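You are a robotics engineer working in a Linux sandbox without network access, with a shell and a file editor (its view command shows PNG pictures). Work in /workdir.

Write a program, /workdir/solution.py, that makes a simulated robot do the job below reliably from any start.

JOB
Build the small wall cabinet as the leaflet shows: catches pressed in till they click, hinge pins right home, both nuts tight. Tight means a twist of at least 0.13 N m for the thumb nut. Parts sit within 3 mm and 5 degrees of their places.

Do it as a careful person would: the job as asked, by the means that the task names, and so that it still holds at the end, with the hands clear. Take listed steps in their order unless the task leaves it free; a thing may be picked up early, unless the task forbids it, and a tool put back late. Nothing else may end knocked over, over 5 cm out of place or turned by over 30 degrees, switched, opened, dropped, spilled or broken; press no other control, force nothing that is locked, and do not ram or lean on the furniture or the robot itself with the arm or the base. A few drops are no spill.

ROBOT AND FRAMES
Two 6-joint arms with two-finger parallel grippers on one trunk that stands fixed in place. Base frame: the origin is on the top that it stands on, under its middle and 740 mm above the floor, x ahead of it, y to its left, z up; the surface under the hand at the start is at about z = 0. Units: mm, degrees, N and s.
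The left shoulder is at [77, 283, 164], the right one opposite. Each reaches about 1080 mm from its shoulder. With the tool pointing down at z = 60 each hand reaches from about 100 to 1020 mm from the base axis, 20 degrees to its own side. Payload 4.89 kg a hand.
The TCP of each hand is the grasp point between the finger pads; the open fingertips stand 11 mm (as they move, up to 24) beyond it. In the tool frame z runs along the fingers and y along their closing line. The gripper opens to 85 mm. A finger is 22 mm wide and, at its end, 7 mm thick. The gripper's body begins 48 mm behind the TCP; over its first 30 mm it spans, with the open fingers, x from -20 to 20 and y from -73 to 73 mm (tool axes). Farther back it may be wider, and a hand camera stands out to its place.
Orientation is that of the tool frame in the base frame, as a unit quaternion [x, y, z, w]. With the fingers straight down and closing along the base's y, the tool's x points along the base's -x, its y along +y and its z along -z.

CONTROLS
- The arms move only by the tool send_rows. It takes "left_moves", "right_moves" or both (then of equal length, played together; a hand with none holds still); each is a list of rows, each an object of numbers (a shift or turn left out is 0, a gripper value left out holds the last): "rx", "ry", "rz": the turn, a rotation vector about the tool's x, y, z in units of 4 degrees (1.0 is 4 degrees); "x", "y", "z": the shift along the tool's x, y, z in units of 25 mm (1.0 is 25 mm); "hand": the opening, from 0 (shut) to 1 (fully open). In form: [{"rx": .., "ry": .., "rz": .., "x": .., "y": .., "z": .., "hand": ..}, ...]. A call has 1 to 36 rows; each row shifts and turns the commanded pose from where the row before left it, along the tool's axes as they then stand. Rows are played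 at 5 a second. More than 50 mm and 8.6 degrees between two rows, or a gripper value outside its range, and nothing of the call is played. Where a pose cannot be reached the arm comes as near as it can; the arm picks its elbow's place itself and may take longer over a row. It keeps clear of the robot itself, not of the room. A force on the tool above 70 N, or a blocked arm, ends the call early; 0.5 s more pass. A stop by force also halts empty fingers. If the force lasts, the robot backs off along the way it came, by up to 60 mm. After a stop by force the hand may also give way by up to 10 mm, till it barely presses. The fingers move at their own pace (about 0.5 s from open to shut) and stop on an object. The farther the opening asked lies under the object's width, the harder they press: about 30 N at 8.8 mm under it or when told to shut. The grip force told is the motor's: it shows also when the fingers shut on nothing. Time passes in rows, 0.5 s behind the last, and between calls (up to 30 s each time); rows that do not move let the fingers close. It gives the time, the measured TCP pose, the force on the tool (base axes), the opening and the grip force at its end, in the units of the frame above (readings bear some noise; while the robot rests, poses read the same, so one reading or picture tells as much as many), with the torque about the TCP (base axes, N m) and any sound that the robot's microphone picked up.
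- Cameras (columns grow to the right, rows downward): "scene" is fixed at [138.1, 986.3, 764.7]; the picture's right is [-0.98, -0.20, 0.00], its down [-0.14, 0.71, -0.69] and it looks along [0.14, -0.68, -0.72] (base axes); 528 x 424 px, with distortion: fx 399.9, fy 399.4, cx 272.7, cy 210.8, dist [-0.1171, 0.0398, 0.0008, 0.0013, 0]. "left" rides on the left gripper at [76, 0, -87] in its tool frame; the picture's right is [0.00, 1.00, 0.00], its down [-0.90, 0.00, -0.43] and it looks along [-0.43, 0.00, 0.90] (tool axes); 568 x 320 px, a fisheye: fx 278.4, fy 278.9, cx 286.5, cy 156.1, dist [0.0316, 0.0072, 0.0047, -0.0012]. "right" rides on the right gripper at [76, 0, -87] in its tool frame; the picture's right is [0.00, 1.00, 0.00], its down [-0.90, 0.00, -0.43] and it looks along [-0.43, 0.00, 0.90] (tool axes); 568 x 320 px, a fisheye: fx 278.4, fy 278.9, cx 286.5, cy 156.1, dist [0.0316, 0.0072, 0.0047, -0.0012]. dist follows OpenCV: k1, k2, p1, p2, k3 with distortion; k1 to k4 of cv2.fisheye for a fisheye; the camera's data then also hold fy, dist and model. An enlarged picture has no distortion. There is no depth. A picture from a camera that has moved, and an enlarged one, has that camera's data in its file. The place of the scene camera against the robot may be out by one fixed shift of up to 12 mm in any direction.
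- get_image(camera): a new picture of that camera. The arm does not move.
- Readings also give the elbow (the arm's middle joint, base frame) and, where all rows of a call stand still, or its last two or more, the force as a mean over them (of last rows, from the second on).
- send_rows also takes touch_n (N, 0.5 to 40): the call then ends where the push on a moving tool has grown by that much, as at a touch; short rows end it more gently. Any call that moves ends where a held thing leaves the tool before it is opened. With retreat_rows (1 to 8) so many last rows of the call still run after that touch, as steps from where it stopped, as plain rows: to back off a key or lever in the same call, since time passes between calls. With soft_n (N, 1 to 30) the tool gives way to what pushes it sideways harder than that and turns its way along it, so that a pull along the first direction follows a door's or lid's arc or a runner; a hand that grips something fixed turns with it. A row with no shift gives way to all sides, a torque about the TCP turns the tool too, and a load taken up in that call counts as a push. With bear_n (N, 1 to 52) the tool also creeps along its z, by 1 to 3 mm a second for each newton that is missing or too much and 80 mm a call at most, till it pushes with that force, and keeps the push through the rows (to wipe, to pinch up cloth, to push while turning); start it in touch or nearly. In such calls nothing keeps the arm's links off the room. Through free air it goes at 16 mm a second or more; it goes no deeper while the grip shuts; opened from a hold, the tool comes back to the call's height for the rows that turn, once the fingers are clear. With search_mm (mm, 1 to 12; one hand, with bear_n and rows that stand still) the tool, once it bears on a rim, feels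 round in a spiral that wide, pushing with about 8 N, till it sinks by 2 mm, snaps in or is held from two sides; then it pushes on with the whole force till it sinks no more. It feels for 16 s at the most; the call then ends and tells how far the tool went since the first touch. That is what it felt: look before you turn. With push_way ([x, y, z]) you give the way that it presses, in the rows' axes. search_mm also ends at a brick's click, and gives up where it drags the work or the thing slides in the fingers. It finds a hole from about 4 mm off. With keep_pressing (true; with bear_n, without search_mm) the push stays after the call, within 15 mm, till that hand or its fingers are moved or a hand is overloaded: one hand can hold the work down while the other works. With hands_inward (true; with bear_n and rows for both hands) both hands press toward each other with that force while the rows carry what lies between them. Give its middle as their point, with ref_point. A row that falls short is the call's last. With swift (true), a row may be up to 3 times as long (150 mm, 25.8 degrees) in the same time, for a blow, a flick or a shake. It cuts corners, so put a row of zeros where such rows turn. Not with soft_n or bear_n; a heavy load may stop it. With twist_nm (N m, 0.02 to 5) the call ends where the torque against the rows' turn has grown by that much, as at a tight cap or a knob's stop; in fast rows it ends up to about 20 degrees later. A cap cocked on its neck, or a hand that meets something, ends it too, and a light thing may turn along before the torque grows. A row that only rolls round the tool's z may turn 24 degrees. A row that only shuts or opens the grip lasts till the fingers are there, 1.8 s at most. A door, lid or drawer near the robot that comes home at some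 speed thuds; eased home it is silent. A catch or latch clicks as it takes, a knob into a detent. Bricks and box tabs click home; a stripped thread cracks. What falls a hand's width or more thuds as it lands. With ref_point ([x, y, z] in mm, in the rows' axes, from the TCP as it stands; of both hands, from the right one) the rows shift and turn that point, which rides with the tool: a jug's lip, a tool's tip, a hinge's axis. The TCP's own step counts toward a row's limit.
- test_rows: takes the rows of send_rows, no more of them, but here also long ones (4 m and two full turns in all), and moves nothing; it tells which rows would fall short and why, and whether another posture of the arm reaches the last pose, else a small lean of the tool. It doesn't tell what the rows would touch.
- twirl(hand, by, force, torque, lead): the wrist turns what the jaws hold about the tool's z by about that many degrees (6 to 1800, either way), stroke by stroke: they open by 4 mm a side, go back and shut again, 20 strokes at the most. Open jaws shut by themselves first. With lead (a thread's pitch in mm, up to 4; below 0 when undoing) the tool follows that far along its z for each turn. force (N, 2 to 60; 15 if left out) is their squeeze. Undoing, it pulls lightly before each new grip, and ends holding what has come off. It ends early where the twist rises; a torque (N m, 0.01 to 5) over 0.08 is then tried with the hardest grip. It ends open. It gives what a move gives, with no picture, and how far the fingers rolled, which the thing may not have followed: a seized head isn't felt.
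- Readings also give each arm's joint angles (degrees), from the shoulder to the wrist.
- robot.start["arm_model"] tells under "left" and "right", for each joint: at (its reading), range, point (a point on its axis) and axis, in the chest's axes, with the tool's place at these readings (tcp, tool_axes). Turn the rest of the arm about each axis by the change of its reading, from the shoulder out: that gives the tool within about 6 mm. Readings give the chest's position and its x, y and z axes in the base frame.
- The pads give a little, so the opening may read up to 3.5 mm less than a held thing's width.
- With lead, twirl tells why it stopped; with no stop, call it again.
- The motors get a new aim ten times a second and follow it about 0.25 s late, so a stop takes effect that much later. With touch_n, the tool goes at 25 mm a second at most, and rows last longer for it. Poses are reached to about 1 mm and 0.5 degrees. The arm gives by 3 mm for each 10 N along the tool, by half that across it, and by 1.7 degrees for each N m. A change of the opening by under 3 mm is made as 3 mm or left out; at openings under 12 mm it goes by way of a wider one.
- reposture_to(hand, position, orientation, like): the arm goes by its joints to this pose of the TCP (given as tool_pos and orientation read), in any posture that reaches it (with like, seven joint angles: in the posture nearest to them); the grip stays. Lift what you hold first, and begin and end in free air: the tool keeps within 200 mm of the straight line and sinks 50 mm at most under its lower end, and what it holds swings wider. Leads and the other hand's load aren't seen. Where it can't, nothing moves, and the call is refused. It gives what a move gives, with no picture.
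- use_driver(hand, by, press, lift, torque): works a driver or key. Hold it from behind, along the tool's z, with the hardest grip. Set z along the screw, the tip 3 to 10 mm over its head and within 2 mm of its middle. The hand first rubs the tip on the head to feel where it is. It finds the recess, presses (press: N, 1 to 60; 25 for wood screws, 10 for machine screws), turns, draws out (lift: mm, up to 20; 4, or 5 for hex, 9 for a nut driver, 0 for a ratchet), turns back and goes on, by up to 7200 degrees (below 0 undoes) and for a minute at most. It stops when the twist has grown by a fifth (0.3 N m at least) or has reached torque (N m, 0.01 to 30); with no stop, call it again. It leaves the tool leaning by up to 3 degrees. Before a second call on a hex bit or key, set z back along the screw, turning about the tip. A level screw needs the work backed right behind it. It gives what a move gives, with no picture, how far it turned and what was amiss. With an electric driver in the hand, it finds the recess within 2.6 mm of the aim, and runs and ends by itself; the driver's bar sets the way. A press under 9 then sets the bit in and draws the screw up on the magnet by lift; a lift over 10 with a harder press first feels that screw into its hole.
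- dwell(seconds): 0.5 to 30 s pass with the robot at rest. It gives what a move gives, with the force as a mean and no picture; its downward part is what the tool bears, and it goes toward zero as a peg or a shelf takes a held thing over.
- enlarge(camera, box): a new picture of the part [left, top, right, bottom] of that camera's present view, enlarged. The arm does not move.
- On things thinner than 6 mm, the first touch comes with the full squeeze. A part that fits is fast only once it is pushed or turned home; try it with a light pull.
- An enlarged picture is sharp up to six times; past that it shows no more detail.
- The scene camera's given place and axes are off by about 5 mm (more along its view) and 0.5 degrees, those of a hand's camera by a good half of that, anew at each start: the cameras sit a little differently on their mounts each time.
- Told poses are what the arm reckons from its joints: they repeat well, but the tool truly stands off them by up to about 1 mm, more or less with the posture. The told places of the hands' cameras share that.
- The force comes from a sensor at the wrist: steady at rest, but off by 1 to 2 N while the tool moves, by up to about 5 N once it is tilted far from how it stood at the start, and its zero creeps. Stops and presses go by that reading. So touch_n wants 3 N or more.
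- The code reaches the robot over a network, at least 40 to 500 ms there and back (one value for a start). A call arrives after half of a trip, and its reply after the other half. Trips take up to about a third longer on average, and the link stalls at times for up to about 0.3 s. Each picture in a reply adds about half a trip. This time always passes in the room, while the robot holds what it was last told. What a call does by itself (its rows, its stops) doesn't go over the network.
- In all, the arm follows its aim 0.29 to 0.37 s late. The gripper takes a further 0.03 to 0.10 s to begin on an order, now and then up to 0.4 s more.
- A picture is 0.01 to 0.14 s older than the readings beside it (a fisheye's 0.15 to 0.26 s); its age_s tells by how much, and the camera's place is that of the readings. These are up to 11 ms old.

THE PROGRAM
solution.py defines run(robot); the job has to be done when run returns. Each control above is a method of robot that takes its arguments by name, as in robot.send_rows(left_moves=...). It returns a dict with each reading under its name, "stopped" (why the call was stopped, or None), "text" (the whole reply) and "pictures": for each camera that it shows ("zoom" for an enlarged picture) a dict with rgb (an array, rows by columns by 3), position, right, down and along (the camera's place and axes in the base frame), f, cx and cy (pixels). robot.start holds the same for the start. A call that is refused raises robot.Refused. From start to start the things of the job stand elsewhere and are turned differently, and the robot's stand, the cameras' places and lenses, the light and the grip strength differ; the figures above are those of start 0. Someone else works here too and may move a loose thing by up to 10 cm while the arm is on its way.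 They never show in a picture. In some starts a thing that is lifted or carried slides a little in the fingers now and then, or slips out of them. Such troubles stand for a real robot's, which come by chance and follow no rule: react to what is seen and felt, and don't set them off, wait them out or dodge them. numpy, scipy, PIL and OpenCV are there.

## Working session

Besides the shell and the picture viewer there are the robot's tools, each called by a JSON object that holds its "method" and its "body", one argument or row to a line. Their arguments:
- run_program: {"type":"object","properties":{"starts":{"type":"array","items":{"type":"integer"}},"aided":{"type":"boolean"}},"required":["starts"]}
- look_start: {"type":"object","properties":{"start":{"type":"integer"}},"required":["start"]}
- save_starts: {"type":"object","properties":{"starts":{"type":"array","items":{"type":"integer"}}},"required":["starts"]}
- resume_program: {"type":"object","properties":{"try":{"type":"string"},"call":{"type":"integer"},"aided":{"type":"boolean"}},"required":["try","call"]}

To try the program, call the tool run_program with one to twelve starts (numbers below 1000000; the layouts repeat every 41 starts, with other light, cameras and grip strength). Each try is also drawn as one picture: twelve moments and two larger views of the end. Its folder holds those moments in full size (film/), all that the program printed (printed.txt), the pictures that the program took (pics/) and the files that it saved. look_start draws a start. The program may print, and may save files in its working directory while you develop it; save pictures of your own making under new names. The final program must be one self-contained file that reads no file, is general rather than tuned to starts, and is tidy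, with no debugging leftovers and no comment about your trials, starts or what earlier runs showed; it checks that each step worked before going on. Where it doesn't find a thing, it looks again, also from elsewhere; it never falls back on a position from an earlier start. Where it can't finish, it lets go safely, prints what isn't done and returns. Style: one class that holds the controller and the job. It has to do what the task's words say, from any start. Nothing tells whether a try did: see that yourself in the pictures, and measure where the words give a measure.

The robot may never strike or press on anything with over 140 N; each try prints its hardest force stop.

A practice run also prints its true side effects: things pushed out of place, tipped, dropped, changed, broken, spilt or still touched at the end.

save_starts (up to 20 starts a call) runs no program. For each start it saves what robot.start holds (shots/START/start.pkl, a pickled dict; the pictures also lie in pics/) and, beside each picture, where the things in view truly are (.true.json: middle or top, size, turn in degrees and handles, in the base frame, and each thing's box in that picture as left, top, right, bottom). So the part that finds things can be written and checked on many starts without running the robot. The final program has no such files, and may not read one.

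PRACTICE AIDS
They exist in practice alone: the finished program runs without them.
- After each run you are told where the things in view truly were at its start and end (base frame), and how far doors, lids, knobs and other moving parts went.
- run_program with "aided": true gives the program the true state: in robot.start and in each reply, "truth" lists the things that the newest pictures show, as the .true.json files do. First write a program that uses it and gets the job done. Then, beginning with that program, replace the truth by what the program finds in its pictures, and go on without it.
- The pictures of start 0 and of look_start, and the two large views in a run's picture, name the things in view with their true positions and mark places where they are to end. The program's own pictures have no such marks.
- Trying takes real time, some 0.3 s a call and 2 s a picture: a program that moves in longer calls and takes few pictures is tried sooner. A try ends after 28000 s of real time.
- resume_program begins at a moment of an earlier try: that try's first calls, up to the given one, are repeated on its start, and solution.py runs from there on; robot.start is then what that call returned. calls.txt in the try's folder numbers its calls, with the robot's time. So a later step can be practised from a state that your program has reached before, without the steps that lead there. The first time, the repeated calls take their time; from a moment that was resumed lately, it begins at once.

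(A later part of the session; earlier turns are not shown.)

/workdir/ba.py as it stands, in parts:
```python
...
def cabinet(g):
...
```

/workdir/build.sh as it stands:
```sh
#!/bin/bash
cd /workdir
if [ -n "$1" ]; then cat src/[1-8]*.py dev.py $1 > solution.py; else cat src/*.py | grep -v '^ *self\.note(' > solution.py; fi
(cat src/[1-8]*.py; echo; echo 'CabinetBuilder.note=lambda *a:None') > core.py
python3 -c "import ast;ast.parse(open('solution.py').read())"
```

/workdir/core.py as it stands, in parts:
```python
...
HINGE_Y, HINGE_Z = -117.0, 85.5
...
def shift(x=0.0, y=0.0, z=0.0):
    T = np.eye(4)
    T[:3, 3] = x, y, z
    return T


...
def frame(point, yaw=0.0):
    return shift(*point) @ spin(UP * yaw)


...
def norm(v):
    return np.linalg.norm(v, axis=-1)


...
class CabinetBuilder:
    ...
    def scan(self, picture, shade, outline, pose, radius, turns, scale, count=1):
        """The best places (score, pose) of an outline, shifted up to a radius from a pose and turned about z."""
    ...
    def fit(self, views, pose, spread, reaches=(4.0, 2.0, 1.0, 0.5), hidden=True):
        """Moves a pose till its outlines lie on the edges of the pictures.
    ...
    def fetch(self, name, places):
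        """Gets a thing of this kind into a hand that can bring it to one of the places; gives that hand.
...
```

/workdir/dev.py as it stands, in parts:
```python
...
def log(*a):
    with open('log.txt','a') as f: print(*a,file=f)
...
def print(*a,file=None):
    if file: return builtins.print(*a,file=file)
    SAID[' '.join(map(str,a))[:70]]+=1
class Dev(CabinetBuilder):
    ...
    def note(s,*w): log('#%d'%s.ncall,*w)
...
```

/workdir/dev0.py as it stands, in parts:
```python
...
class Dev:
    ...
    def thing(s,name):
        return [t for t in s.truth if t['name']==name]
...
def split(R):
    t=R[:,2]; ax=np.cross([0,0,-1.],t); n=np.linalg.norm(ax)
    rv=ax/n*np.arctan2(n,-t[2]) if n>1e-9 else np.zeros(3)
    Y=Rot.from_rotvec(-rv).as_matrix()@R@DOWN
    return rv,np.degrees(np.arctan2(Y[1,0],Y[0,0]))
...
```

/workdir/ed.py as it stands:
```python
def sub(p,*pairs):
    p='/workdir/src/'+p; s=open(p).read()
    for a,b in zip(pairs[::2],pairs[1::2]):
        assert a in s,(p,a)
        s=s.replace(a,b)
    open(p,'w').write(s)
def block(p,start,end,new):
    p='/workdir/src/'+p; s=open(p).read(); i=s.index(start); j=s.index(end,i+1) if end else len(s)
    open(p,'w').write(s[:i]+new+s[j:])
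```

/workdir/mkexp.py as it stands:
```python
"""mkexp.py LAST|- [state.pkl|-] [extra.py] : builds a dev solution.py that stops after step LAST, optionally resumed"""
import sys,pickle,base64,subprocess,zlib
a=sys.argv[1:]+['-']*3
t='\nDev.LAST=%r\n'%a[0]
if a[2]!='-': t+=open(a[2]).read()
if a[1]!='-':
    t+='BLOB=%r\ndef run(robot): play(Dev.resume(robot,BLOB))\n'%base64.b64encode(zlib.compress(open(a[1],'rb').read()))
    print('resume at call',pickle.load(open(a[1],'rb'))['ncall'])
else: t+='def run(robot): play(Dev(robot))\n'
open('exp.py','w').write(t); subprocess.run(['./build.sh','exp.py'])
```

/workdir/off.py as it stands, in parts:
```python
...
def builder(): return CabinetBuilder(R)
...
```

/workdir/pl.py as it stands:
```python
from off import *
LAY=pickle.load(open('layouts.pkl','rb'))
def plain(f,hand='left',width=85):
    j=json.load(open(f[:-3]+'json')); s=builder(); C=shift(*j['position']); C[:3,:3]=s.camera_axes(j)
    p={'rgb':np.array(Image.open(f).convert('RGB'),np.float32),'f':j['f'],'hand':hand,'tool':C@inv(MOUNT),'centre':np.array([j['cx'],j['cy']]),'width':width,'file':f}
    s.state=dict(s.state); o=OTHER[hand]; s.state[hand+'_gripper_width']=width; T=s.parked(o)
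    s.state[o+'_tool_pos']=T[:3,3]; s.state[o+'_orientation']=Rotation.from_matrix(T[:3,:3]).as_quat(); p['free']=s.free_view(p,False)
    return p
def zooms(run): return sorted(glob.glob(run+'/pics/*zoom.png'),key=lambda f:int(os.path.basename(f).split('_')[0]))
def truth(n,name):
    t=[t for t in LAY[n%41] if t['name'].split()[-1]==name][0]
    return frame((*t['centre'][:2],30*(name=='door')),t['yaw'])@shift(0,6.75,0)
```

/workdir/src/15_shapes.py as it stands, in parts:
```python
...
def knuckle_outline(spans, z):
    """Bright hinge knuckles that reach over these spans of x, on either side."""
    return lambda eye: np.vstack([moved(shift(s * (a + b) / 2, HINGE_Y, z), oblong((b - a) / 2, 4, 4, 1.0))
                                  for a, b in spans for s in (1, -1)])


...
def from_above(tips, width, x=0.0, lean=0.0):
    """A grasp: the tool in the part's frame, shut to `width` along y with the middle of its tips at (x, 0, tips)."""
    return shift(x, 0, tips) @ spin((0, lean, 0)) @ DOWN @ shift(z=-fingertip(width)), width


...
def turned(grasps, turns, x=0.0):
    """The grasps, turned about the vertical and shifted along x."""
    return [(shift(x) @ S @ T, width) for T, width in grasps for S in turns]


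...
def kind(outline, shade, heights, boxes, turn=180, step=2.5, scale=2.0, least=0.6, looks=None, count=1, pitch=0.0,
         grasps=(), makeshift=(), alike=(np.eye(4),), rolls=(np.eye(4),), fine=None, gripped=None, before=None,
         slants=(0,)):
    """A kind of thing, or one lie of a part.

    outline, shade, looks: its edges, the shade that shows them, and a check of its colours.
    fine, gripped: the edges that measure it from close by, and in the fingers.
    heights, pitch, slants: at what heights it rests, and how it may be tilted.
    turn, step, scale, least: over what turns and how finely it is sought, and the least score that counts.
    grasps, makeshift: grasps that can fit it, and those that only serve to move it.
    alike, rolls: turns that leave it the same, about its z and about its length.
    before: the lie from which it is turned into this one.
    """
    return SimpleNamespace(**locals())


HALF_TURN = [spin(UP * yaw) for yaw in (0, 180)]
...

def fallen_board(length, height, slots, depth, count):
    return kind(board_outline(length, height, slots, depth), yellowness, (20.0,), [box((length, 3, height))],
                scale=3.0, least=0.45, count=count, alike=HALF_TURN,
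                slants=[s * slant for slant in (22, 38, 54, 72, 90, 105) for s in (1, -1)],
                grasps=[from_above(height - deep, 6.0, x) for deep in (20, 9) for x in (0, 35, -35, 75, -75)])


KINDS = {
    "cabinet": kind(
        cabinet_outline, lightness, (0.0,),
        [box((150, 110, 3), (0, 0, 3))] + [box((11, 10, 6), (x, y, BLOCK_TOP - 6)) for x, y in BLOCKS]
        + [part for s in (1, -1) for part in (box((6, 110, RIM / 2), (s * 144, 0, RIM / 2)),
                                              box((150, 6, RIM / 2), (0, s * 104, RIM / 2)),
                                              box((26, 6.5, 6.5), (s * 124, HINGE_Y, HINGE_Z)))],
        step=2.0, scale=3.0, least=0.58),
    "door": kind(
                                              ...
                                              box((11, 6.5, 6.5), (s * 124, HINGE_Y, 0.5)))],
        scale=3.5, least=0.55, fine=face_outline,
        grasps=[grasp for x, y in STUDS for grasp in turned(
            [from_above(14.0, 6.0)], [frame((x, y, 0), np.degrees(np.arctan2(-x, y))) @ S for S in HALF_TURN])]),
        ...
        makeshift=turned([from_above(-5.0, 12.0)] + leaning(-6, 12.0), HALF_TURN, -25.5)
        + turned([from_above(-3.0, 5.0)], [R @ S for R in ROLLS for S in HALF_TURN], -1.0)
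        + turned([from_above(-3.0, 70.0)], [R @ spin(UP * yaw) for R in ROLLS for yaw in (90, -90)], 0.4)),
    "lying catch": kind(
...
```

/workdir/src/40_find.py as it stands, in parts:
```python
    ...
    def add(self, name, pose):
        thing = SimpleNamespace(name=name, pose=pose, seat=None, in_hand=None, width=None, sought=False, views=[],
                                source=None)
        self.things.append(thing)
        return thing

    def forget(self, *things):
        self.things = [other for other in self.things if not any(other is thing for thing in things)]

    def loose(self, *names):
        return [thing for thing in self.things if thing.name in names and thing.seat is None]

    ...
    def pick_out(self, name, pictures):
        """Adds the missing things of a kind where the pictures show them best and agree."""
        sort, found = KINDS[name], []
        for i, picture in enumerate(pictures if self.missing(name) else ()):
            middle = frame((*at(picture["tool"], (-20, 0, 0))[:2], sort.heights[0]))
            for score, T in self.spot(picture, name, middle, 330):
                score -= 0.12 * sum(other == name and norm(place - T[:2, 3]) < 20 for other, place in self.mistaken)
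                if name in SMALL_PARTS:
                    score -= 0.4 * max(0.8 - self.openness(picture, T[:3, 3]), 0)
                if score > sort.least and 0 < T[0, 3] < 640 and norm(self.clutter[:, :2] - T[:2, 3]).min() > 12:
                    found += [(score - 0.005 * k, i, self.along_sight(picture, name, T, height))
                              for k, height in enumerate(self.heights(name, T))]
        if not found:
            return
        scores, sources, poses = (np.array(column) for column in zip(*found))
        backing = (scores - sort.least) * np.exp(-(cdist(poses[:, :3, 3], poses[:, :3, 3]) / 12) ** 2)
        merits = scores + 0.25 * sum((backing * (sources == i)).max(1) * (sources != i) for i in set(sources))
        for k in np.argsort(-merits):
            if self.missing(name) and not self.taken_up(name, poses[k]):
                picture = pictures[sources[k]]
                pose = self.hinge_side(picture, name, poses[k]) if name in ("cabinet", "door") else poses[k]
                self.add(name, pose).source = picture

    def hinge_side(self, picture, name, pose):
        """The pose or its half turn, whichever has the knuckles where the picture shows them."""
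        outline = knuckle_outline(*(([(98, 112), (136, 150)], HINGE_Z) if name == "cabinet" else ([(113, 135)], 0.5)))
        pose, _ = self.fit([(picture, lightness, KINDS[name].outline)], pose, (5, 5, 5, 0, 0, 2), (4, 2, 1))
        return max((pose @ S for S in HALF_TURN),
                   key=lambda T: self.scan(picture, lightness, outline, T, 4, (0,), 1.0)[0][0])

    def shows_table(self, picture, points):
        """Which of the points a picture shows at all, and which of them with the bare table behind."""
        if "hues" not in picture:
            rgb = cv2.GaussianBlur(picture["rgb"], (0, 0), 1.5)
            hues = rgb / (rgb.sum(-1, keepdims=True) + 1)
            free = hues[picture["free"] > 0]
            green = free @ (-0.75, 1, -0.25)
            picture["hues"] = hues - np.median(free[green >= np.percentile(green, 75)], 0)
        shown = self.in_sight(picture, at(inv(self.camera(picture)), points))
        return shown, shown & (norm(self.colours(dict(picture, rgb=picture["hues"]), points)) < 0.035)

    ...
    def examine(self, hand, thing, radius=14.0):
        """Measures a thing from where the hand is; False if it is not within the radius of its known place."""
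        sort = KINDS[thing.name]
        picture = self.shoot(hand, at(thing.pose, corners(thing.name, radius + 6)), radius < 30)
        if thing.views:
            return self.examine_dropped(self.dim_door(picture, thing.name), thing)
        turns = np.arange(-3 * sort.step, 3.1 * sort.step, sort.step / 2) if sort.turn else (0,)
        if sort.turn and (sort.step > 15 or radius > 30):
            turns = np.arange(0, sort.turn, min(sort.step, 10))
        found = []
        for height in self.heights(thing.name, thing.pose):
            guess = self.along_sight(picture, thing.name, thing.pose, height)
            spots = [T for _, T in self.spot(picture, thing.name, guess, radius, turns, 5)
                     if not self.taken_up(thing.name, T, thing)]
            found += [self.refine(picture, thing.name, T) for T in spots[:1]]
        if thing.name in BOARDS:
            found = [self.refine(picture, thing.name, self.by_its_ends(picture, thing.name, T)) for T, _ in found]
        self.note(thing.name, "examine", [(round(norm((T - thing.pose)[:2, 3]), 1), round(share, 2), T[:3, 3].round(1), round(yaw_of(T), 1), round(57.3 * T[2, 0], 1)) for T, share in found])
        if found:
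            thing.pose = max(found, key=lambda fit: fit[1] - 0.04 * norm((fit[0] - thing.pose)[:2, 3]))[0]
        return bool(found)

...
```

```bash
cd /workdir; cat > e.py <<'E'
from ed import *
sub('40_find.py','''                picture = pictures[sources[k]]
                pose = self.hinge_side(picture, name, poses[k]) if name in ("cabinet", "door") else poses[k]
                self.add(name, pose).source = picture
''','''                picture, pose = pictures[sources[k]], poses[k]
                if sort.knuckles:
                    pose, _ = self.fit([(picture, lightness, sort.outline)], pose, (5, 5, 5, 0, 0, 2), (4, 2, 1))
                    pose = self.hinge_side(pictures, name, pose)
                self.add(name, pose).source = picture
''')
block('40_find.py','    def hinge_side(','    def shows_table(','''    def hinge_side(self, pictures, name, pose, trust=0.0):
        """The pose or its half turn, whichever has knuckles where the pictures show them, and none where they don't."""
        sort, votes = KINDS[name], np.array([trust, 0.0])
        for picture in pictures:
            _, seen = self.scan(picture, lightness, sort.outline, pose, 20, (-2, 0, 2), sort.scale)[0]
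            seen, _ = self.fit([(picture, lightness, sort.outline)], seen, (5, 5, 5, 0, 0, 2), (4, 2, 1))
            scores = np.array([self.scan(picture, lightness, sort.knuckles, seen @ S, 4, (0,), 1.0)[0][0]
                               for S in HALF_TURN])
            votes += (scores - 0.25) * (np.abs(scores) > 0.005)
        self.note("  hinge side", name, votes.round(2))
        return pose @ HALF_TURN[np.argmax(votes)]

''')
sub('40_find.py','''        self.note(thing.name, "examine",''','''        if sort.knuckles:
            found = [(self.hinge_side([picture], thing.name, T, 0.3), share) for T, share in found]
        self.note(thing.name, "examine",''')
sub('15_shapes.py','''         slants=(0,)):''','''         slants=(0,), knuckles=None):''')
sub('15_shapes.py','''    before: the lie from which it is turned into this one.
''','''    before: the lie from which it is turned into this one.
    knuckles: the edges that tell its hinge side.
''')
sub('15_shapes.py','''        step=2.0, scale=3.0, least=0.58),''','''        step=2.0, scale=3.0, least=0.58, knuckles=knuckle_outline([(98, 112), (136, 150)], HINGE_Z)),''')
sub('15_shapes.py','''        scale=3.5, least=0.55, fine=face_outline,
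''','''        scale=3.5, least=0.55, fine=face_outline, knuckles=knuckle_outline([(113, 135)], 0.5),
''')
sub('15_shapes.py','''        + turned([from_above(-3.0, 5.0)], [R @ S for R in ROLLS for S in HALF_TURN], -1.0)
''','''        + by_the_shaft(-1.0, (0, 20)) + by_the_shaft(33.0, (0, 15, 30))
''')
sub('15_shapes.py','''def fallen_board(''','''def by_the_shaft(x, leans):
    """Grasps of a pin's shaft, rolled round it and leaning towards its tip."""
    return [(shift(x) @ R @ from_above(lean / 15 - 3, 5.0, 0, lean)[0] @ S, 5.0)
            for lean in leans for R in ROLLS for S in HALF_TURN]


def fallen_board(''')
E
PYTHONPATH=. python3 e.py; ./build.sh; grep -n "hinge_side" src/*.py
cat > x_flip.py <<'E'
Dev.SKIP=('catch 1','catch 2','shelf 1','shelf 2','divider','rail 1','rail 2','rail 3')
_door=Dev.set_door
def set_door(s):
    near=[p for p in s.loose('pin') if norm(p.pose[:2,3]-(60,420))<120]
    if not near: return _door(s)
    s.forget(*[p for p in s.loose('pin') if p is not near[0]]); s.missing=lambda name:0
    side=1 if s.cabinet.pose[1,0]>0 else -1
    seat = frame((side * 134.5, HINGE_Y, HINGE_Z), 90 + 90 * side)
    hand=s.fetch('pin',[s.cabinet.pose@seat@R for R in ROLLS]); print('pin fetched')
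Dev.set_door=set_door
Dev.save=lambda s,tag: log('== %s at call %d, %.0f s'%(tag,s.ncall,s.state['clock']))
E
cat > th.py <<'E'
from pl import *
s=builder(); s.note=lambda *a: print(*a[1:],end=' ')
for run in sys.argv[1:]:
    run,_,ex=run.partition(':')
    n=int(run.split('start')[1]); P=[plain(f,'left' if i<4 else 'right') for i,f in enumerate(zooms(run)[:8])]; print(n,end=' ')
    for name in ('door','cabinet'): s.hinge_side(P,name,truth(n,name))
    for c in filter(None,ex.split(',')): s.hinge_side([plain(run+'/pics/%s_zoom.png'%c,'left',17)],'door',truth(n,'door'))
    print(flush=True)
E
(python3 th.py runs/038_start3[0-3] runs/038_start34:339,342 runs/038_start35 > th1.txt &  python3 th.py runs/038_start3[67] runs/038_start38:320,323 runs/038_start39:346,349 runs/038_start4* > th2.txt; wait); cat th1.txt th2.txt; python3 mkexp.py door - x_flip.py
```

```text
src/40_find.py:84:                    pose = self.hinge_side(pictures, name, pose)
src/40_find.py:87:    def hinge_side(self, pictures, name, pose, trust=0.0):
src/40_find.py:226:            found = [(self.hinge_side([picture], thing.name, T, 0.3), share) for T, share in found]
src/45_drop.py:97:                self.add(name, self.hinge_side(views[0], name, pose) if name == "door" else pose).views = views
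30 door [ 0.75 -0.52] cabinet [ 1.99 -0.4 ] 
31 door [ 0.79 -0.46] cabinet [ 2.39 -0.73] 
32 door [ 0.8  -0.36] cabinet [ 1.88 -1.09] 
33 door [ 0.84 -0.95] cabinet [ 2.35 -0.52] 
34 door [ 0.34 -0.34] cabinet [ 2.06 -0.52] door [0.34 0.01] door [0.4  0.02] 
35 door [ 0.83 -0.72] cabinet [ 2.29 -0.46] 
36 door [ 0.8  -0.69] cabinet [ 1.01 -1.  ] 
37 door [ 0.71 -0.44] cabinet [ 2.24 -0.92] 
38 door [ 0.36 -0.42] cabinet [ 2.03 -0.46] door [0.35 0.03] door [0.42 0.03] 
39 door [ 0.32 -0.6 ] cabinet [ 2.1  -0.61] door [0.29 0.03] door [0.42 0.05] 
40 door [ 0.84 -0.7 ] cabinet [ 1.92 -0.79] 
436 door [ 0.97 -0.52] cabinet [ 2.37 -0.89] 
```

```bash
cd /workdir; sed -i 's/self.hinge_side(\[picture\], thing.name, T, 0.3)/self.hinge_side([picture], thing.name, T, 0.15)/' src/40_find.py; sed -i 's/self.hinge_side(views\[0\], name, pose) if name == "door" else pose/self.hinge_side(views, name, pose) if name == "door" else pose/' src/45_drop.py; cat src/45_drop.py; python3 mkexp.py door - x_flip.py
```

```text
    # ------------------------------------------------------------------ finding what has dropped

    def dim_door(self, picture, name):
        """A picture with the fitted door darkened, but for what is greyer than its wood, so that steel stands out."""
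        if KINDS[name].shade is not lightness or not self.fitted("door"):
            return picture
        camera, door = self.camera(picture), self.fitted("door")[0]
        drop = camera[2, 3] - RIM - DOOR_THICK
        pixels = np.dstack(np.indices(picture["free"].shape)[::-1]) - picture["centre"]
        rays = np.dstack([pixels, np.full(pixels.shape[:2], picture["f"])]) @ camera[:3, :3].T
        on_door = self.covers(door, camera[:3, 3] + rays * drop / np.maximum(-rays[..., 2:], 1), 0.0)
        warmth = (3 * goldness(cv2.GaussianBlur(picture["rgb"], (0, 0), 1.0))).clip(0, 255)
        wood = cv2.medianBlur(np.uint8(warmth), 2 * int(min(22 * picture["f"] / drop, 100)) + 1) + 0.5
        gain = np.where(on_door, 0.3 + 0.7 * np.clip((0.97 - warmth / wood) / 0.35, 0, 1), 1)
        return {**{key: picture[key] for key in ("f", "centre", "hand", "tool", "free")},
                "rgb": np.float32(picture["rgb"] * gain[..., None])}

    def agreement(self, pictures, name, pose, blur=1.2):
        """How well the pictures agree on a thing at a pose. It may be hidden in all but two."""
        supports = sorted([self.support(picture, name, pose, blur) for picture in pictures] + [0.2] * 3, reverse=True)
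        return np.dot(supports[:3], (0.35, 0.5, 0.15))

    def look_alikes(self, picture, name, pose):
        """Poses, higher or lower and tilted, in which a thing would look much the same in a picture."""
        eye, half = self.camera(picture)[:3, 3], corners(name)[:, 0].max()
        ends = at(pose, [(-half, 0, 0), (half, 0, 0)])
        for rise, tilt in product(range(-48, 49, 6), (0, 0.1, -0.1, 0.22, -0.22, 0.38, -0.38) if half > 30 else (0,)):
            heights = ends[:, 2:] + rise + [[-tilt * half], [tilt * half]]
            if heights.min() > -3:
                a, b = eye + (ends - eye) * (heights - eye[2]) / (ends[:, 2:] - eye[2])
                turn = spin(np.degrees(np.cross(pose[:3, 0], unit(b - a))))
                yield shift(*(a + b) / 2) @ turn @ shift(*-pose[:3, 3]) @ pose

    def fit_freely(self, pictures, name, pose, reaches):
        """Fits a thing at any height, and a long one at any tilt, to several pictures."""
        sort, (length, width, height) = KINDS[name], corners(name).max(0)
        spread = (4, 4, 4, 4 * (max(width, height) > 15), 4 * (length > 30), 4 * bool(sort.turn))
        return self.fit([(picture, sort.shade, sort.outline) for picture in pictures], pose, spread, reaches)[0]

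    def sightings(self, picture, name):
        """Where one picture seems to show a thing, on the table or up on the cabinet: (score, pose)."""
        sort, middle = KINDS[name], at(picture["tool"], (-20, 0, 0))[:2]
        reach = 0.7 * self.camera(picture)[2, 3]
        levels = [8] + [top for thing in self.things if thing.name in ("cabinet", "door")
                        for top in [thing.pose[2, 3] + (DOOR_THICK if thing.name == "door" else RIM)]
                        if self.covers(thing, np.r_[middle, 0], 120)]
        for level, slant in product(levels, sort.slants):
            pose = frame((*middle, level + min(sort.heights) - 5)) @ spin((slant, 0, 0))
            yield from self.spot(picture, name, pose, reach, count=12 // len(sort.slants) + 2)

    def ground(self, point):
        """The height of the known surface under a point."""
        column = np.linspace((*point[:2], 0, 0), (*point, 0), 200)
        return column[self.distances(column, self.loose("leaflet", *filter(is_small, KINDS))) < 0, 2].max(initial=0.0)

    def rest(self, picture, name, pose):
        """The pose nearest to this one in which a thing lies flat on a known surface, and how far off that is."""
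        sort = KINDS[name]
        heights = [min(sort.heights) + self.ground(place) for place in self.ring(pose[:3, 3], 4, 4) if is_small(name)]
        rests = [self.along_sight(picture, name, pose, height) for height in (*sort.heights, *heights)]
        misses = [np.abs(at(T, corners(name)) - at(pose, corners(name)))[:, 2].max() for T in rests]
        return rests[np.argmin(misses)], min(misses)

    def is_room_for(self, name, pose):
        """Whether a thing can be at a pose, for all that is known to be there."""
        inside = balls_at(pose, filling(name) * (1, 1, 1, 0))
        return np.median(self.distances(inside, self.loose("rack", "strip"))) > (8 if name in BOARDS else 2) \
            and at(pose, corners(name))[:, 2].min() > -6 \
            and all(norm((pose - other.pose)[:2, 3]) > 13 for other in self.loose(*lies_of(name)))

    def candidates(self, name, pictures):
        """The poses (merit, name, pose, best pictures) that the best sightings of a thing come to."""
        sightings = [(score, picture, T) for picture in pictures for score, T in self.sightings(picture, name)]
        tried = []
        for _, picture, T in sorted(sightings, key=score_of, reverse=True):
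            if len(tried) < 16 and not any(other is picture and norm((T - U)[:2, 3]) < 7 for other, U in tried):
                tried.append((picture, T))
                near = [view for view in pictures if norm((view["tool"] - T)[:2, 3]) < 0.8 * view["tool"][2, 3] + 60]
                T = max(self.look_alikes(picture, name, T), key=lambda U: self.agreement(near, name, U, 2.5))
                views = sorted(near, key=lambda other: -self.support(other, name, T, 2.5))[:3]
                T = self.fit_freely(views, name, T, (8, 5, 3, 1.5, 1) if corners(name).max() > 30 else (2, 1))
                doubts = sum(other == name and norm(place - T[:2, 3]) < 12 for other, place in self.mistaken)
                aloft = corners(name).max() < 30 and self.rest(picture, name, T)[1] > 6
                yield (self.agreement(near, name, T) - 0.15 * doubts - 0.25 * aloft, name, T,
                       [view for view in views if self.support(view, name, T) > 0.35])

    def find_dropped(self, part, pictures):
        """Adds the missing things of a part, in whatever lie and at whatever height the pictures agree on."""
        pictures = [self.dim_door(picture, part) for picture in pictures]
        found = [entry for name in lies_of(part) if self.missing(part) for entry in self.candidates(name, pictures)]
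        self.note("dropped?", *["%s %.2f %s %d" % (n, m, T[:3, 3].round(), yaw_of(T)) for m, n, T, _ in sorted(found, key=score_of, reverse=True) if self.is_room_for(n, T)][:6])
        for merit, name, pose, views in sorted(found, key=score_of, reverse=True):
            if merit > 0.55 and self.missing(name) and self.is_room_for(name, pose):
                rest, miss = self.rest(views[0], name, pose)
                pose = rest if miss < 3 else pose
                self.add(name, self.hinge_side(views, name, pose) if name == "door" else pose).views = views

    def lies_seen(self, picture, name, pose):
        """The lies (score, name, pose) in which a close picture shows a small part that rests near a pose."""
        ground = pose[2, 3] - min(KINDS[name].heights)
        for lie in lies_of(name) if is_small(name) and name != "pin" else ():
            guess = self.along_sight(picture, lie, pose, ground + min(KINDS[lie].heights))
            turns = np.arange(-20, 21, 10) if lie == name and KINDS[lie].turn else None
            yield from ((score, lie, T) for score, T in self.spot(picture, lie, guess, 7, turns, 1))

    def examine_dropped(self, picture, thing):
        """Measures a dropped thing in a close picture and in those that it was found in; False if it is not there."""
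        thing.pose = self.fit_freely([picture, *thing.views], thing.name, thing.pose, (3, 1.5, 1, 0.6))
        rest, miss = self.rest(picture, thing.name, thing.pose)
        score = 0
        if miss < 3:
            lies = self.lies_seen(picture, thing.name, rest)
            score, thing.name, rest = max(lies, key=score_of, default=(0, thing.name, rest))
            thing.pose, _ = self.refine(picture, thing.name, rest)
        self.note(thing.name, "examine freely", round(self.support(picture, thing.name, thing.pose), 2), thing.pose[:3, 3].round(1), round(yaw_of(thing.pose)), round(miss, 1))
        return score > 0.62 or self.support(picture, thing.name, thing.pose) > (0.5 if is_small(thing.name) else 0.4)

    def search(self, name, place):
        """Looks from several sides for a part that has dropped or vanished at a place."""
        pictures, last = [], None
        for height, radius in ((230, 80), (320, 170)):
            for point in (place * (1, 1, 0), *self.ring(place * (1, 1, 0), radius, 4)):
                views = [frame(point + UP * height, yaw) @ shift(-10) @ DOWN for yaw in (0, 60, -60)]
                ways = [(self.ease(hand, view, 85, None, 0), hand, view) for hand in HANDS for view in views
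                        if self.held[hand] is None]
                for merit, hand, view in sorted(ways, key=lambda way: -way[0] - 60 * (way[1] == last))[:3]:
                    if merit > 0 and self.go(hand, view, opening=85):
                        pictures.append(self.shoot(hand, self.ring(point, 0.85 * height)))
                        last = hand
                        break
            self.find_dropped(name, pictures)
            if not self.missing(name):
                return

    def locate(self, name):
        """Searches for a part where it was lost, and all over the table if none of its kind is known."""
        if self.missing(name) and part_of(name) in self.lost:
            self.search(name, self.lost[part_of(name)])
        if not self.loose(*lies_of(name)):
            self.find_dropped(name, self.survey())
        if not self.loose(*lies_of(name)):
            self.mistaken = []
            raise RuntimeError("no " + part_of(name) + " was found")
```

{"method": "run_program", "body": {
  "starts": [32,34,39,31,36,436],
  "aided": true
}}

```text
start 32: the program ran to its end; ended at 333 s after 153 calls; force stops 0; side effects: wc pin0 is still touched; picture: runs/040_start32/film.png
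truly, at the start (base frame, mm): small cabinet middle [381.0, 132.0, 46.0], turned 94.0 degrees; slotted shelf middle [414.0, -148.0, 42.0], turned 7.0 degrees; slotted shelf middle [418.0, -183.0, 42.0], turned 7.0 degrees; long divider middle [409.0, -113.0, 35.0], turned 7.0 degrees; guard rail middle [422.0, -218.0, 22.0], turned -83.0 degrees; guard rail middle [427.0, -253.0, 22.0], turned -83.0 degrees; guard rail middle [431.0, -288.0, 22.0], turned -83.0 degrees; small cabinet door middle [357.0, 534.0, 51.0], turned 175.0 degrees; hinge pin middle [151.0, 350.0, 24.0], turned 15.0 degrees; spacer middle [212.0, 329.0, 10.0], turned 6.0 degrees; hinge pin middle [149.0, 29.0, 24.0], turned 164.0 degrees; spacer middle [345.0, 323.0, 10.0], turned 169.0 degrees; pull bar middle [500.0, -363.0, 4.0], turned -141.0 degrees; thumb nut middle [26.0, 189.0, 9.0], turned -70.0 degrees; magnet catch middle [150.0, 171.0, 12.0], turned -90.0 degrees; thumb nut middle [138.0, 117.0, 19.0], turned 133.0 degrees
truly, at the end (base frame, mm): small cabinet middle [381.0, 132.0, 46.0], turned 94.0 degrees; slotted shelf middle [414.0, -148.0, 42.0], turned 7.0 degrees; slotted shelf middle [418.0, -183.0, 42.0], turned 7.0 degrees; long divider middle [409.0, -113.0, 35.0], turned 7.0 degrees; guard rail middle [422.0, -218.0, 22.0], turned -83.0 degrees; guard rail middle [427.0, -253.0, 22.0], turned -83.0 degrees; guard rail middle [431.0, -288.0, 22.0], turned -83.0 degrees; small cabinet door middle [357.0, 534.0, 51.0], turned 175.0 degrees; hinge pin middle [202.0, -68.0, 109.0], turned -149.0 degrees; spacer middle [212.0, 329.0, 10.0], turned 6.0 degrees; hinge pin middle [149.0, 30.0, 24.0], turned 180.0 degrees; spacer middle [345.0, 323.0, 10.0], turned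 169.0 degrees; pull bar middle [500.0, -363.0, 4.0], turned -141.0 degrees; magnet catch middle [80.0, 312.0, 7.0], turned 130.0 degrees; thumb nut middle [26.0, 189.0, 9.0], turned -70.0 degrees; magnet catch middle [147.0, 172.0, 12.0], turned -89.0 degrees
door: the grip missed the pin*2; pin fetched

start 34: the program ran to its end; ended at 250 s after 104 calls; force stops 0; side effects: none; picture: runs/040_start34/film.png
truly, at the start (base frame, mm): small cabinet middle [429.0, 229.0, 46.0], turned -96.0 degrees; slotted shelf middle [365.0, -5.0, 42.0], turned 0.0 degrees; slotted shelf middle [365.0, -40.0, 42.0], turned 0.0 degrees; long divider middle [365.0, 30.0, 35.0], turned 0.0 degrees; guard rail middle [365.0, -75.0, 22.0], turned -90.0 degrees; guard rail middle [365.0, -110.0, 22.0], turned -90.0 degrees; guard rail middle [365.0, -145.0, 22.0], turned -90.0 degrees; small cabinet door middle [259.0, 647.0, 51.0], turned 179.0 degrees; hinge pin middle [211.0, 421.0, 24.0], turned 12.0 degrees; spacer middle [252.0, 379.0, 10.0], turned 49.0 degrees; hinge pin middle [192.0, 101.0, 24.0], turned 161.0 degrees; spacer middle [257.0, 139.0, 10.0], turned -127.0 degrees; pull bar middle [318.0, -228.0, 4.0], turned -22.0 degrees; magnet catch middle [73.0, 275.0, 7.0], turned 29.0 degrees; thumb nut middle [348.0, 447.0, 9.0], turned -49.0 degrees; magnet catch middle [125.0, 252.0, 7.0], turned 101.0 degrees
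truly, at the end (base frame, mm): small cabinet middle [429.0, 229.0, 46.0], turned -96.0 degrees; slotted shelf middle [365.0, -5.0, 42.0], turned 0.0 degrees; slotted shelf middle [365.0, -40.0, 42.0], turned 0.0 degrees; long divider middle [365.0, 30.0, 35.0], turned 0.0 degrees; guard rail middle [365.0, -75.0, 22.0], turned -90.0 degrees; guard rail middle [365.0, -110.0, 22.0], turned -90.0 degrees; guard rail middle [365.0, -145.0, 22.0], turned -90.0 degrees; small cabinet door middle [430.0, 229.0, 106.0], turned -96.0 degrees; hinge pin middle [211.0, 421.0, 24.0], turned 12.0 degrees; spacer middle [252.0, 379.0, 10.0], turned 49.0 degrees; hinge pin middle [192.0, 101.0, 24.0], turned 161.0 degrees; spacer middle [257.0, 139.0, 10.0], turned -127.0 degrees; magnet catch middle [73.0, 275.0, 7.0], turned 29.0 degrees; thumb nut middle [348.0, 447.0, 9.0], turned -49.0 degrees; magnet catch middle [125.0, 252.0, 7.0], turned 101.0 degrees; thumb nut middle [88.0, 232.0, 9.0], turned -161.0 degrees

start 39: the program ran to its end; ended at 227 s after 101 calls; force stops 0; side effects: none; picture: runs/040_start39/film.png
truly, at the start (base frame, mm): small cabinet middle [433.0, 274.0, 46.0], turned -88.0 degrees; slotted shelf middle [297.0, 0.0, 42.0], turned 1.0 degrees; slotted shelf middle [297.0, -35.0, 42.0], turned 1.0 degrees; long divider middle [296.0, 35.0, 35.0], turned 1.0 degrees; guard rail middle [298.0, -70.0, 22.0], turned -89.0 degrees; guard rail middle [299.0, -105.0, 22.0], turned -89.0 degrees; guard rail middle [299.0, -140.0, 22.0], turned -89.0 degrees; small cabinet door middle [330.0, 643.0, 51.0], turned -171.0 degrees; hinge pin middle [219.0, 430.0, 24.0], turned 21.0 degrees; spacer middle [149.0, 140.0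, 10.0], turned -150.0 degrees; hinge pin middle [248.0, 110.0, 24.0], turned 170.0 degrees; spacer middle [525.0, 83.0, 10.0], turned 110.0 degrees; pull bar middle [287.0, -218.0, 4.0], turned 6.0 degrees; magnet catch middle [232.0, 288.0, 12.0], turned -85.0 degrees; thumb nut middle [167.0, 347.0, 9.0], turned 59.0 degrees; magnet catch middle [138.0, 236.0, 7.0], turned 25.0 degrees
truly, at the end (base frame, mm): small cabinet middle [433.0, 274.0, 46.0], turned -88.0 degrees; slotted shelf middle [297.0, 0.0, 42.0], turned 1.0 degrees; slotted shelf middle [297.0, -35.0, 42.0], turned 1.0 degrees; long divider middle [296.0, 35.0, 35.0], turned 1.0 degrees; guard rail middle [298.0, -70.0, 22.0], turned -89.0 degrees; guard rail middle [299.0, -105.0, 22.0], turned -89.0 degrees; guard rail middle [299.0, -140.0, 22.0], turned -89.0 degrees; small cabinet door middle [433.0, 273.0, 106.0], turned -88.0 degrees; hinge pin middle [219.0, 430.0, 24.0], turned 21.0 degrees; hinge pin middle [248.0, 110.0, 24.0], turned 170.0 degrees; spacer middle [525.0, 83.0, 10.0], turned 110.0 degrees; pull bar middle [287.0, -218.0, 4.0], turned 6.0 degrees; magnet catch middle [232.0, 288.0, 12.0], turned -85.0 degrees; thumb nut middle [167.0, 347.0, 9.0], turned 59.0 degrees; magnet catch middle [138.0, 236.0, 7.0], turned 25.0 degrees; leaflet middle [673.0, 272.0, 133.0], turned -89.0 degrees

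start 31: the program ran to its end; ended at 227 s after 92 calls; force stops 0; side effects: none; picture: runs/040_start31/film.png
truly, at the start (base frame, mm): small cabinet middle [384.0, 123.0, 46.0], turned -89.0 degrees; slotted shelf middle [469.0, -131.0, 42.0], turned -12.0 degrees; slotted shelf middle [462.0, -166.0, 42.0], turned -12.0 degrees; long divider middle [476.0, -97.0, 35.0], turned -12.0 degrees; guard rail middle [455.0, -200.0, 22.0], turned -102.0 degrees; guard rail middle [448.0, -235.0, 22.0], turned -102.0 degrees; guard rail middle [441.0, -269.0, 22.0], turned -102.0 degrees; small cabinet door middle [446.0, 568.0, 51.0], turned 178.0 degrees; hinge pin middle [215.0, 333.0, 24.0], turned 15.0 degrees; spacer middle [342.0, 395.0, 10.0], turned 51.0 degrees; hinge pin middle [215.0, 11.0, 24.0], turned 165.0 degrees; spacer middle [132.0, 169.0, 10.0], turned 16.0 degrees; pull bar middle [434.0, -303.0, 22.0], turned -12.0 degrees; magnet catch middle [215.0, 190.0, 12.0], turned -90.0 degrees; thumb nut middle [128.0, 112.0, 9.0], turned -137.0 degrees; magnet catch middle [84.0, 199.0, 7.0], turned -81.0 degrees
truly, at the end (base frame, mm): small cabinet middle [384.0, 123.0, 46.0], turned -89.0 degrees; slotted shelf middle [469.0, -131.0, 42.0], turned -12.0 degrees; slotted shelf middle [462.0, -166.0, 42.0], turned -12.0 degrees; long divider middle [476.0, -97.0, 35.0], turned -12.0 degrees; guard rail middle [455.0, -200.0, 22.0], turned -102.0 degrees; guard rail middle [448.0, -235.0, 22.0], turned -102.0 degrees; guard rail middle [441.0, -269.0, 22.0], turned -102.0 degrees; small cabinet door middle [384.0, 123.0, 106.0], turned -89.0 degrees; hinge pin middle [215.0, 333.0, 24.0], turned 15.0 degrees;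 spacer middle [342.0, 395.0, 10.0], turned 51.0 degrees; hinge pin middle [215.0, 11.0, 24.0], turned 165.0 degrees; spacer middle [132.0, 169.0, 10.0], turned 16.0 degrees; pull bar middle [434.0, -303.0, 22.0], turned -12.0 degrees; magnet catch middle [215.0, 190.0, 12.0], turned -90.0 degrees; thumb nut middle [128.0, 112.0, 9.0], turned -137.0 degrees; magnet catch middle [84.0, 199.0, 7.0], turned -81.0 degrees

start 36: the program ran to its end; ended at 251 s after 91 calls; force stops 0; side effects: none; picture: runs/040_start36/film.png
truly, at the start (base frame, mm): small cabinet middle [424.0, 200.0, 46.0], turned 95.0 degrees; slotted shelf middle [343.0, -120.0, 42.0], turned -1.0 degrees; slotted shelf middle [343.0, -155.0, 42.0], turned -1.0 degrees; long divider middle [344.0, -85.0, 35.0], turned -1.0 degrees; guard rail middle [342.0, -190.0, 22.0], turned -91.0 degrees; guard rail middle [341.0, -225.0, 22.0], turned -91.0 degrees; guard rail middle [341.0, -260.0, 22.0], turned -91.0 degrees; small cabinet door middle [461.0, 549.0, 51.0], turned -178.0 degrees; hinge pin middle [215.0, 333.0, 24.0], turned 15.0 degrees; spacer middle [122.0, 63.0, 10.0], turned -30.0 degrees; hinge pin middle [215.0, 12.0, 24.0], turned 165.0 degrees; spacer middle [162.0, -21.0, 10.0], turned -30.0 degrees; pull bar middle [283.0, -338.0, 4.0], turned -12.0 degrees; magnet catch middle [268.0, 198.0, 7.0], turned 107.0 degrees; thumb nut middle [121.0, 222.0, 9.0], turned 144.0 degrees; magnet catch middle [164.0, 213.0, 7.0], turned 169.0 degrees
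truly, at the end (base frame, mm): small cabinet middle [424.0, 200.0, 46.0], turned 95.0 degrees; slotted shelf middle [343.0, -120.0, 42.0], turned -1.0 degrees; slotted shelf middle [343.0, -155.0, 42.0], turned -1.0 degrees; long divider middle [344.0, -85.0, 35.0], turned -1.0 degrees; guard rail middle [342.0, -190.0, 22.0], turned -91.0 degrees; guard rail middle [341.0, -225.0, 22.0], turned -91.0 degrees; guard rail middle [341.0, -260.0, 22.0], turned -91.0 degrees; small cabinet door middle [424.0, 200.0, 106.0], turned 96.0 degrees; hinge pin middle [215.0, 333.0, 24.0], turned 15.0 degrees; spacer middle [122.0, 63.0, 10.0], turned -30.0 degrees; hinge pin middle [215.0, 12.0, 24.0], turned 165.0 degrees; spacer middle [162.0, -21.0, 10.0], turned -30.0 degrees; pull bar middle [283.0, -338.0, 4.0], turned -12.0 degrees; magnet catch middle [268.0, 198.0, 7.0], turned 107.0 degrees; thumb nut middle [121.0, 222.0, 9.0], turned 144.0 degrees; magnet catch middle [164.0, 213.0, 7.0], turned 169.0 degrees

start 436: the program ran to its end; ended at 237 s after 99 calls; force stops 0; side effects: none; picture: runs/040_start436/film.png
truly, at the start (base frame, mm): small cabinet middle [390.0, 77.0, 46.0], turned -98.0 degrees; slotted shelf middle [415.0, -168.0, 42.0], turned -5.0 degrees; slotted shelf middle [412.0, -203.0, 42.0], turned -5.0 degrees; long divider middle [418.0, -133.0, 35.0], turned -5.0 degrees; guard rail middle [408.0, -238.0, 22.0], turned -95.0 degrees; guard rail middle [405.0, -273.0, 22.0], turned -95.0 degrees; guard rail middle [402.0, -308.0, 22.0], turned -95.0 degrees; small cabinet door middle [403.0, 449.0, 51.0], turned -161.0 degrees; hinge pin middle [215.0, 233.0, 24.0], turned 15.0 degrees; spacer middle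 [156.0, 324.0, 10.0], turned 73.0 degrees; hinge pin middle [215.0, -89.0, 24.0], turned 165.0 degrees; spacer middle [198.0, -153.0, 10.0], turned -23.0 degrees; pull bar middle [399.0, -342.0, 22.0], turned -5.0 degrees; magnet catch middle [124.0, 39.0, 7.0], turned -34.0 degrees; thumb nut middle [111.0, 90.0, 9.0], turned -59.0 degrees; magnet catch middle [215.0, 54.0, 12.0], turned -90.0 degrees
truly, at the end (base frame, mm): small cabinet middle [390.0, 77.0, 46.0], turned -98.0 degrees; slotted shelf middle [415.0, -168.0, 42.0], turned -5.0 degrees; slotted shelf middle [412.0, -203.0, 42.0], turned -5.0 degrees; long divider middle [418.0, -133.0, 35.0], turned -5.0 degrees; guard rail middle [408.0, -238.0, 22.0], turned -95.0 degrees; guard rail middle [405.0, -273.0, 22.0], turned -95.0 degrees; guard rail middle [402.0, -308.0, 22.0], turned -95.0 degrees; small cabinet door middle [390.0, 77.0, 106.0], turned -98.0 degrees; hinge pin middle [215.0, 233.0, 24.0], turned 15.0 degrees; spacer middle [156.0, 324.0, 10.0], turned 73.0 degrees; hinge pin middle [215.0, -89.0, 24.0], turned 165.0 degrees; spacer middle [198.0, -153.0, 10.0], turned -23.0 degrees; pull bar middle [399.0, -342.0, 22.0], turned -5.0 degrees; magnet catch middle [124.0, 39.0, 7.0], turned -34.0 degrees; thumb nut middle [111.0, 90.0, 9.0], turned -59.0 degrees; magnet catch middle [215.0, 54.0, 12.0], turned -90.0 degrees
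```

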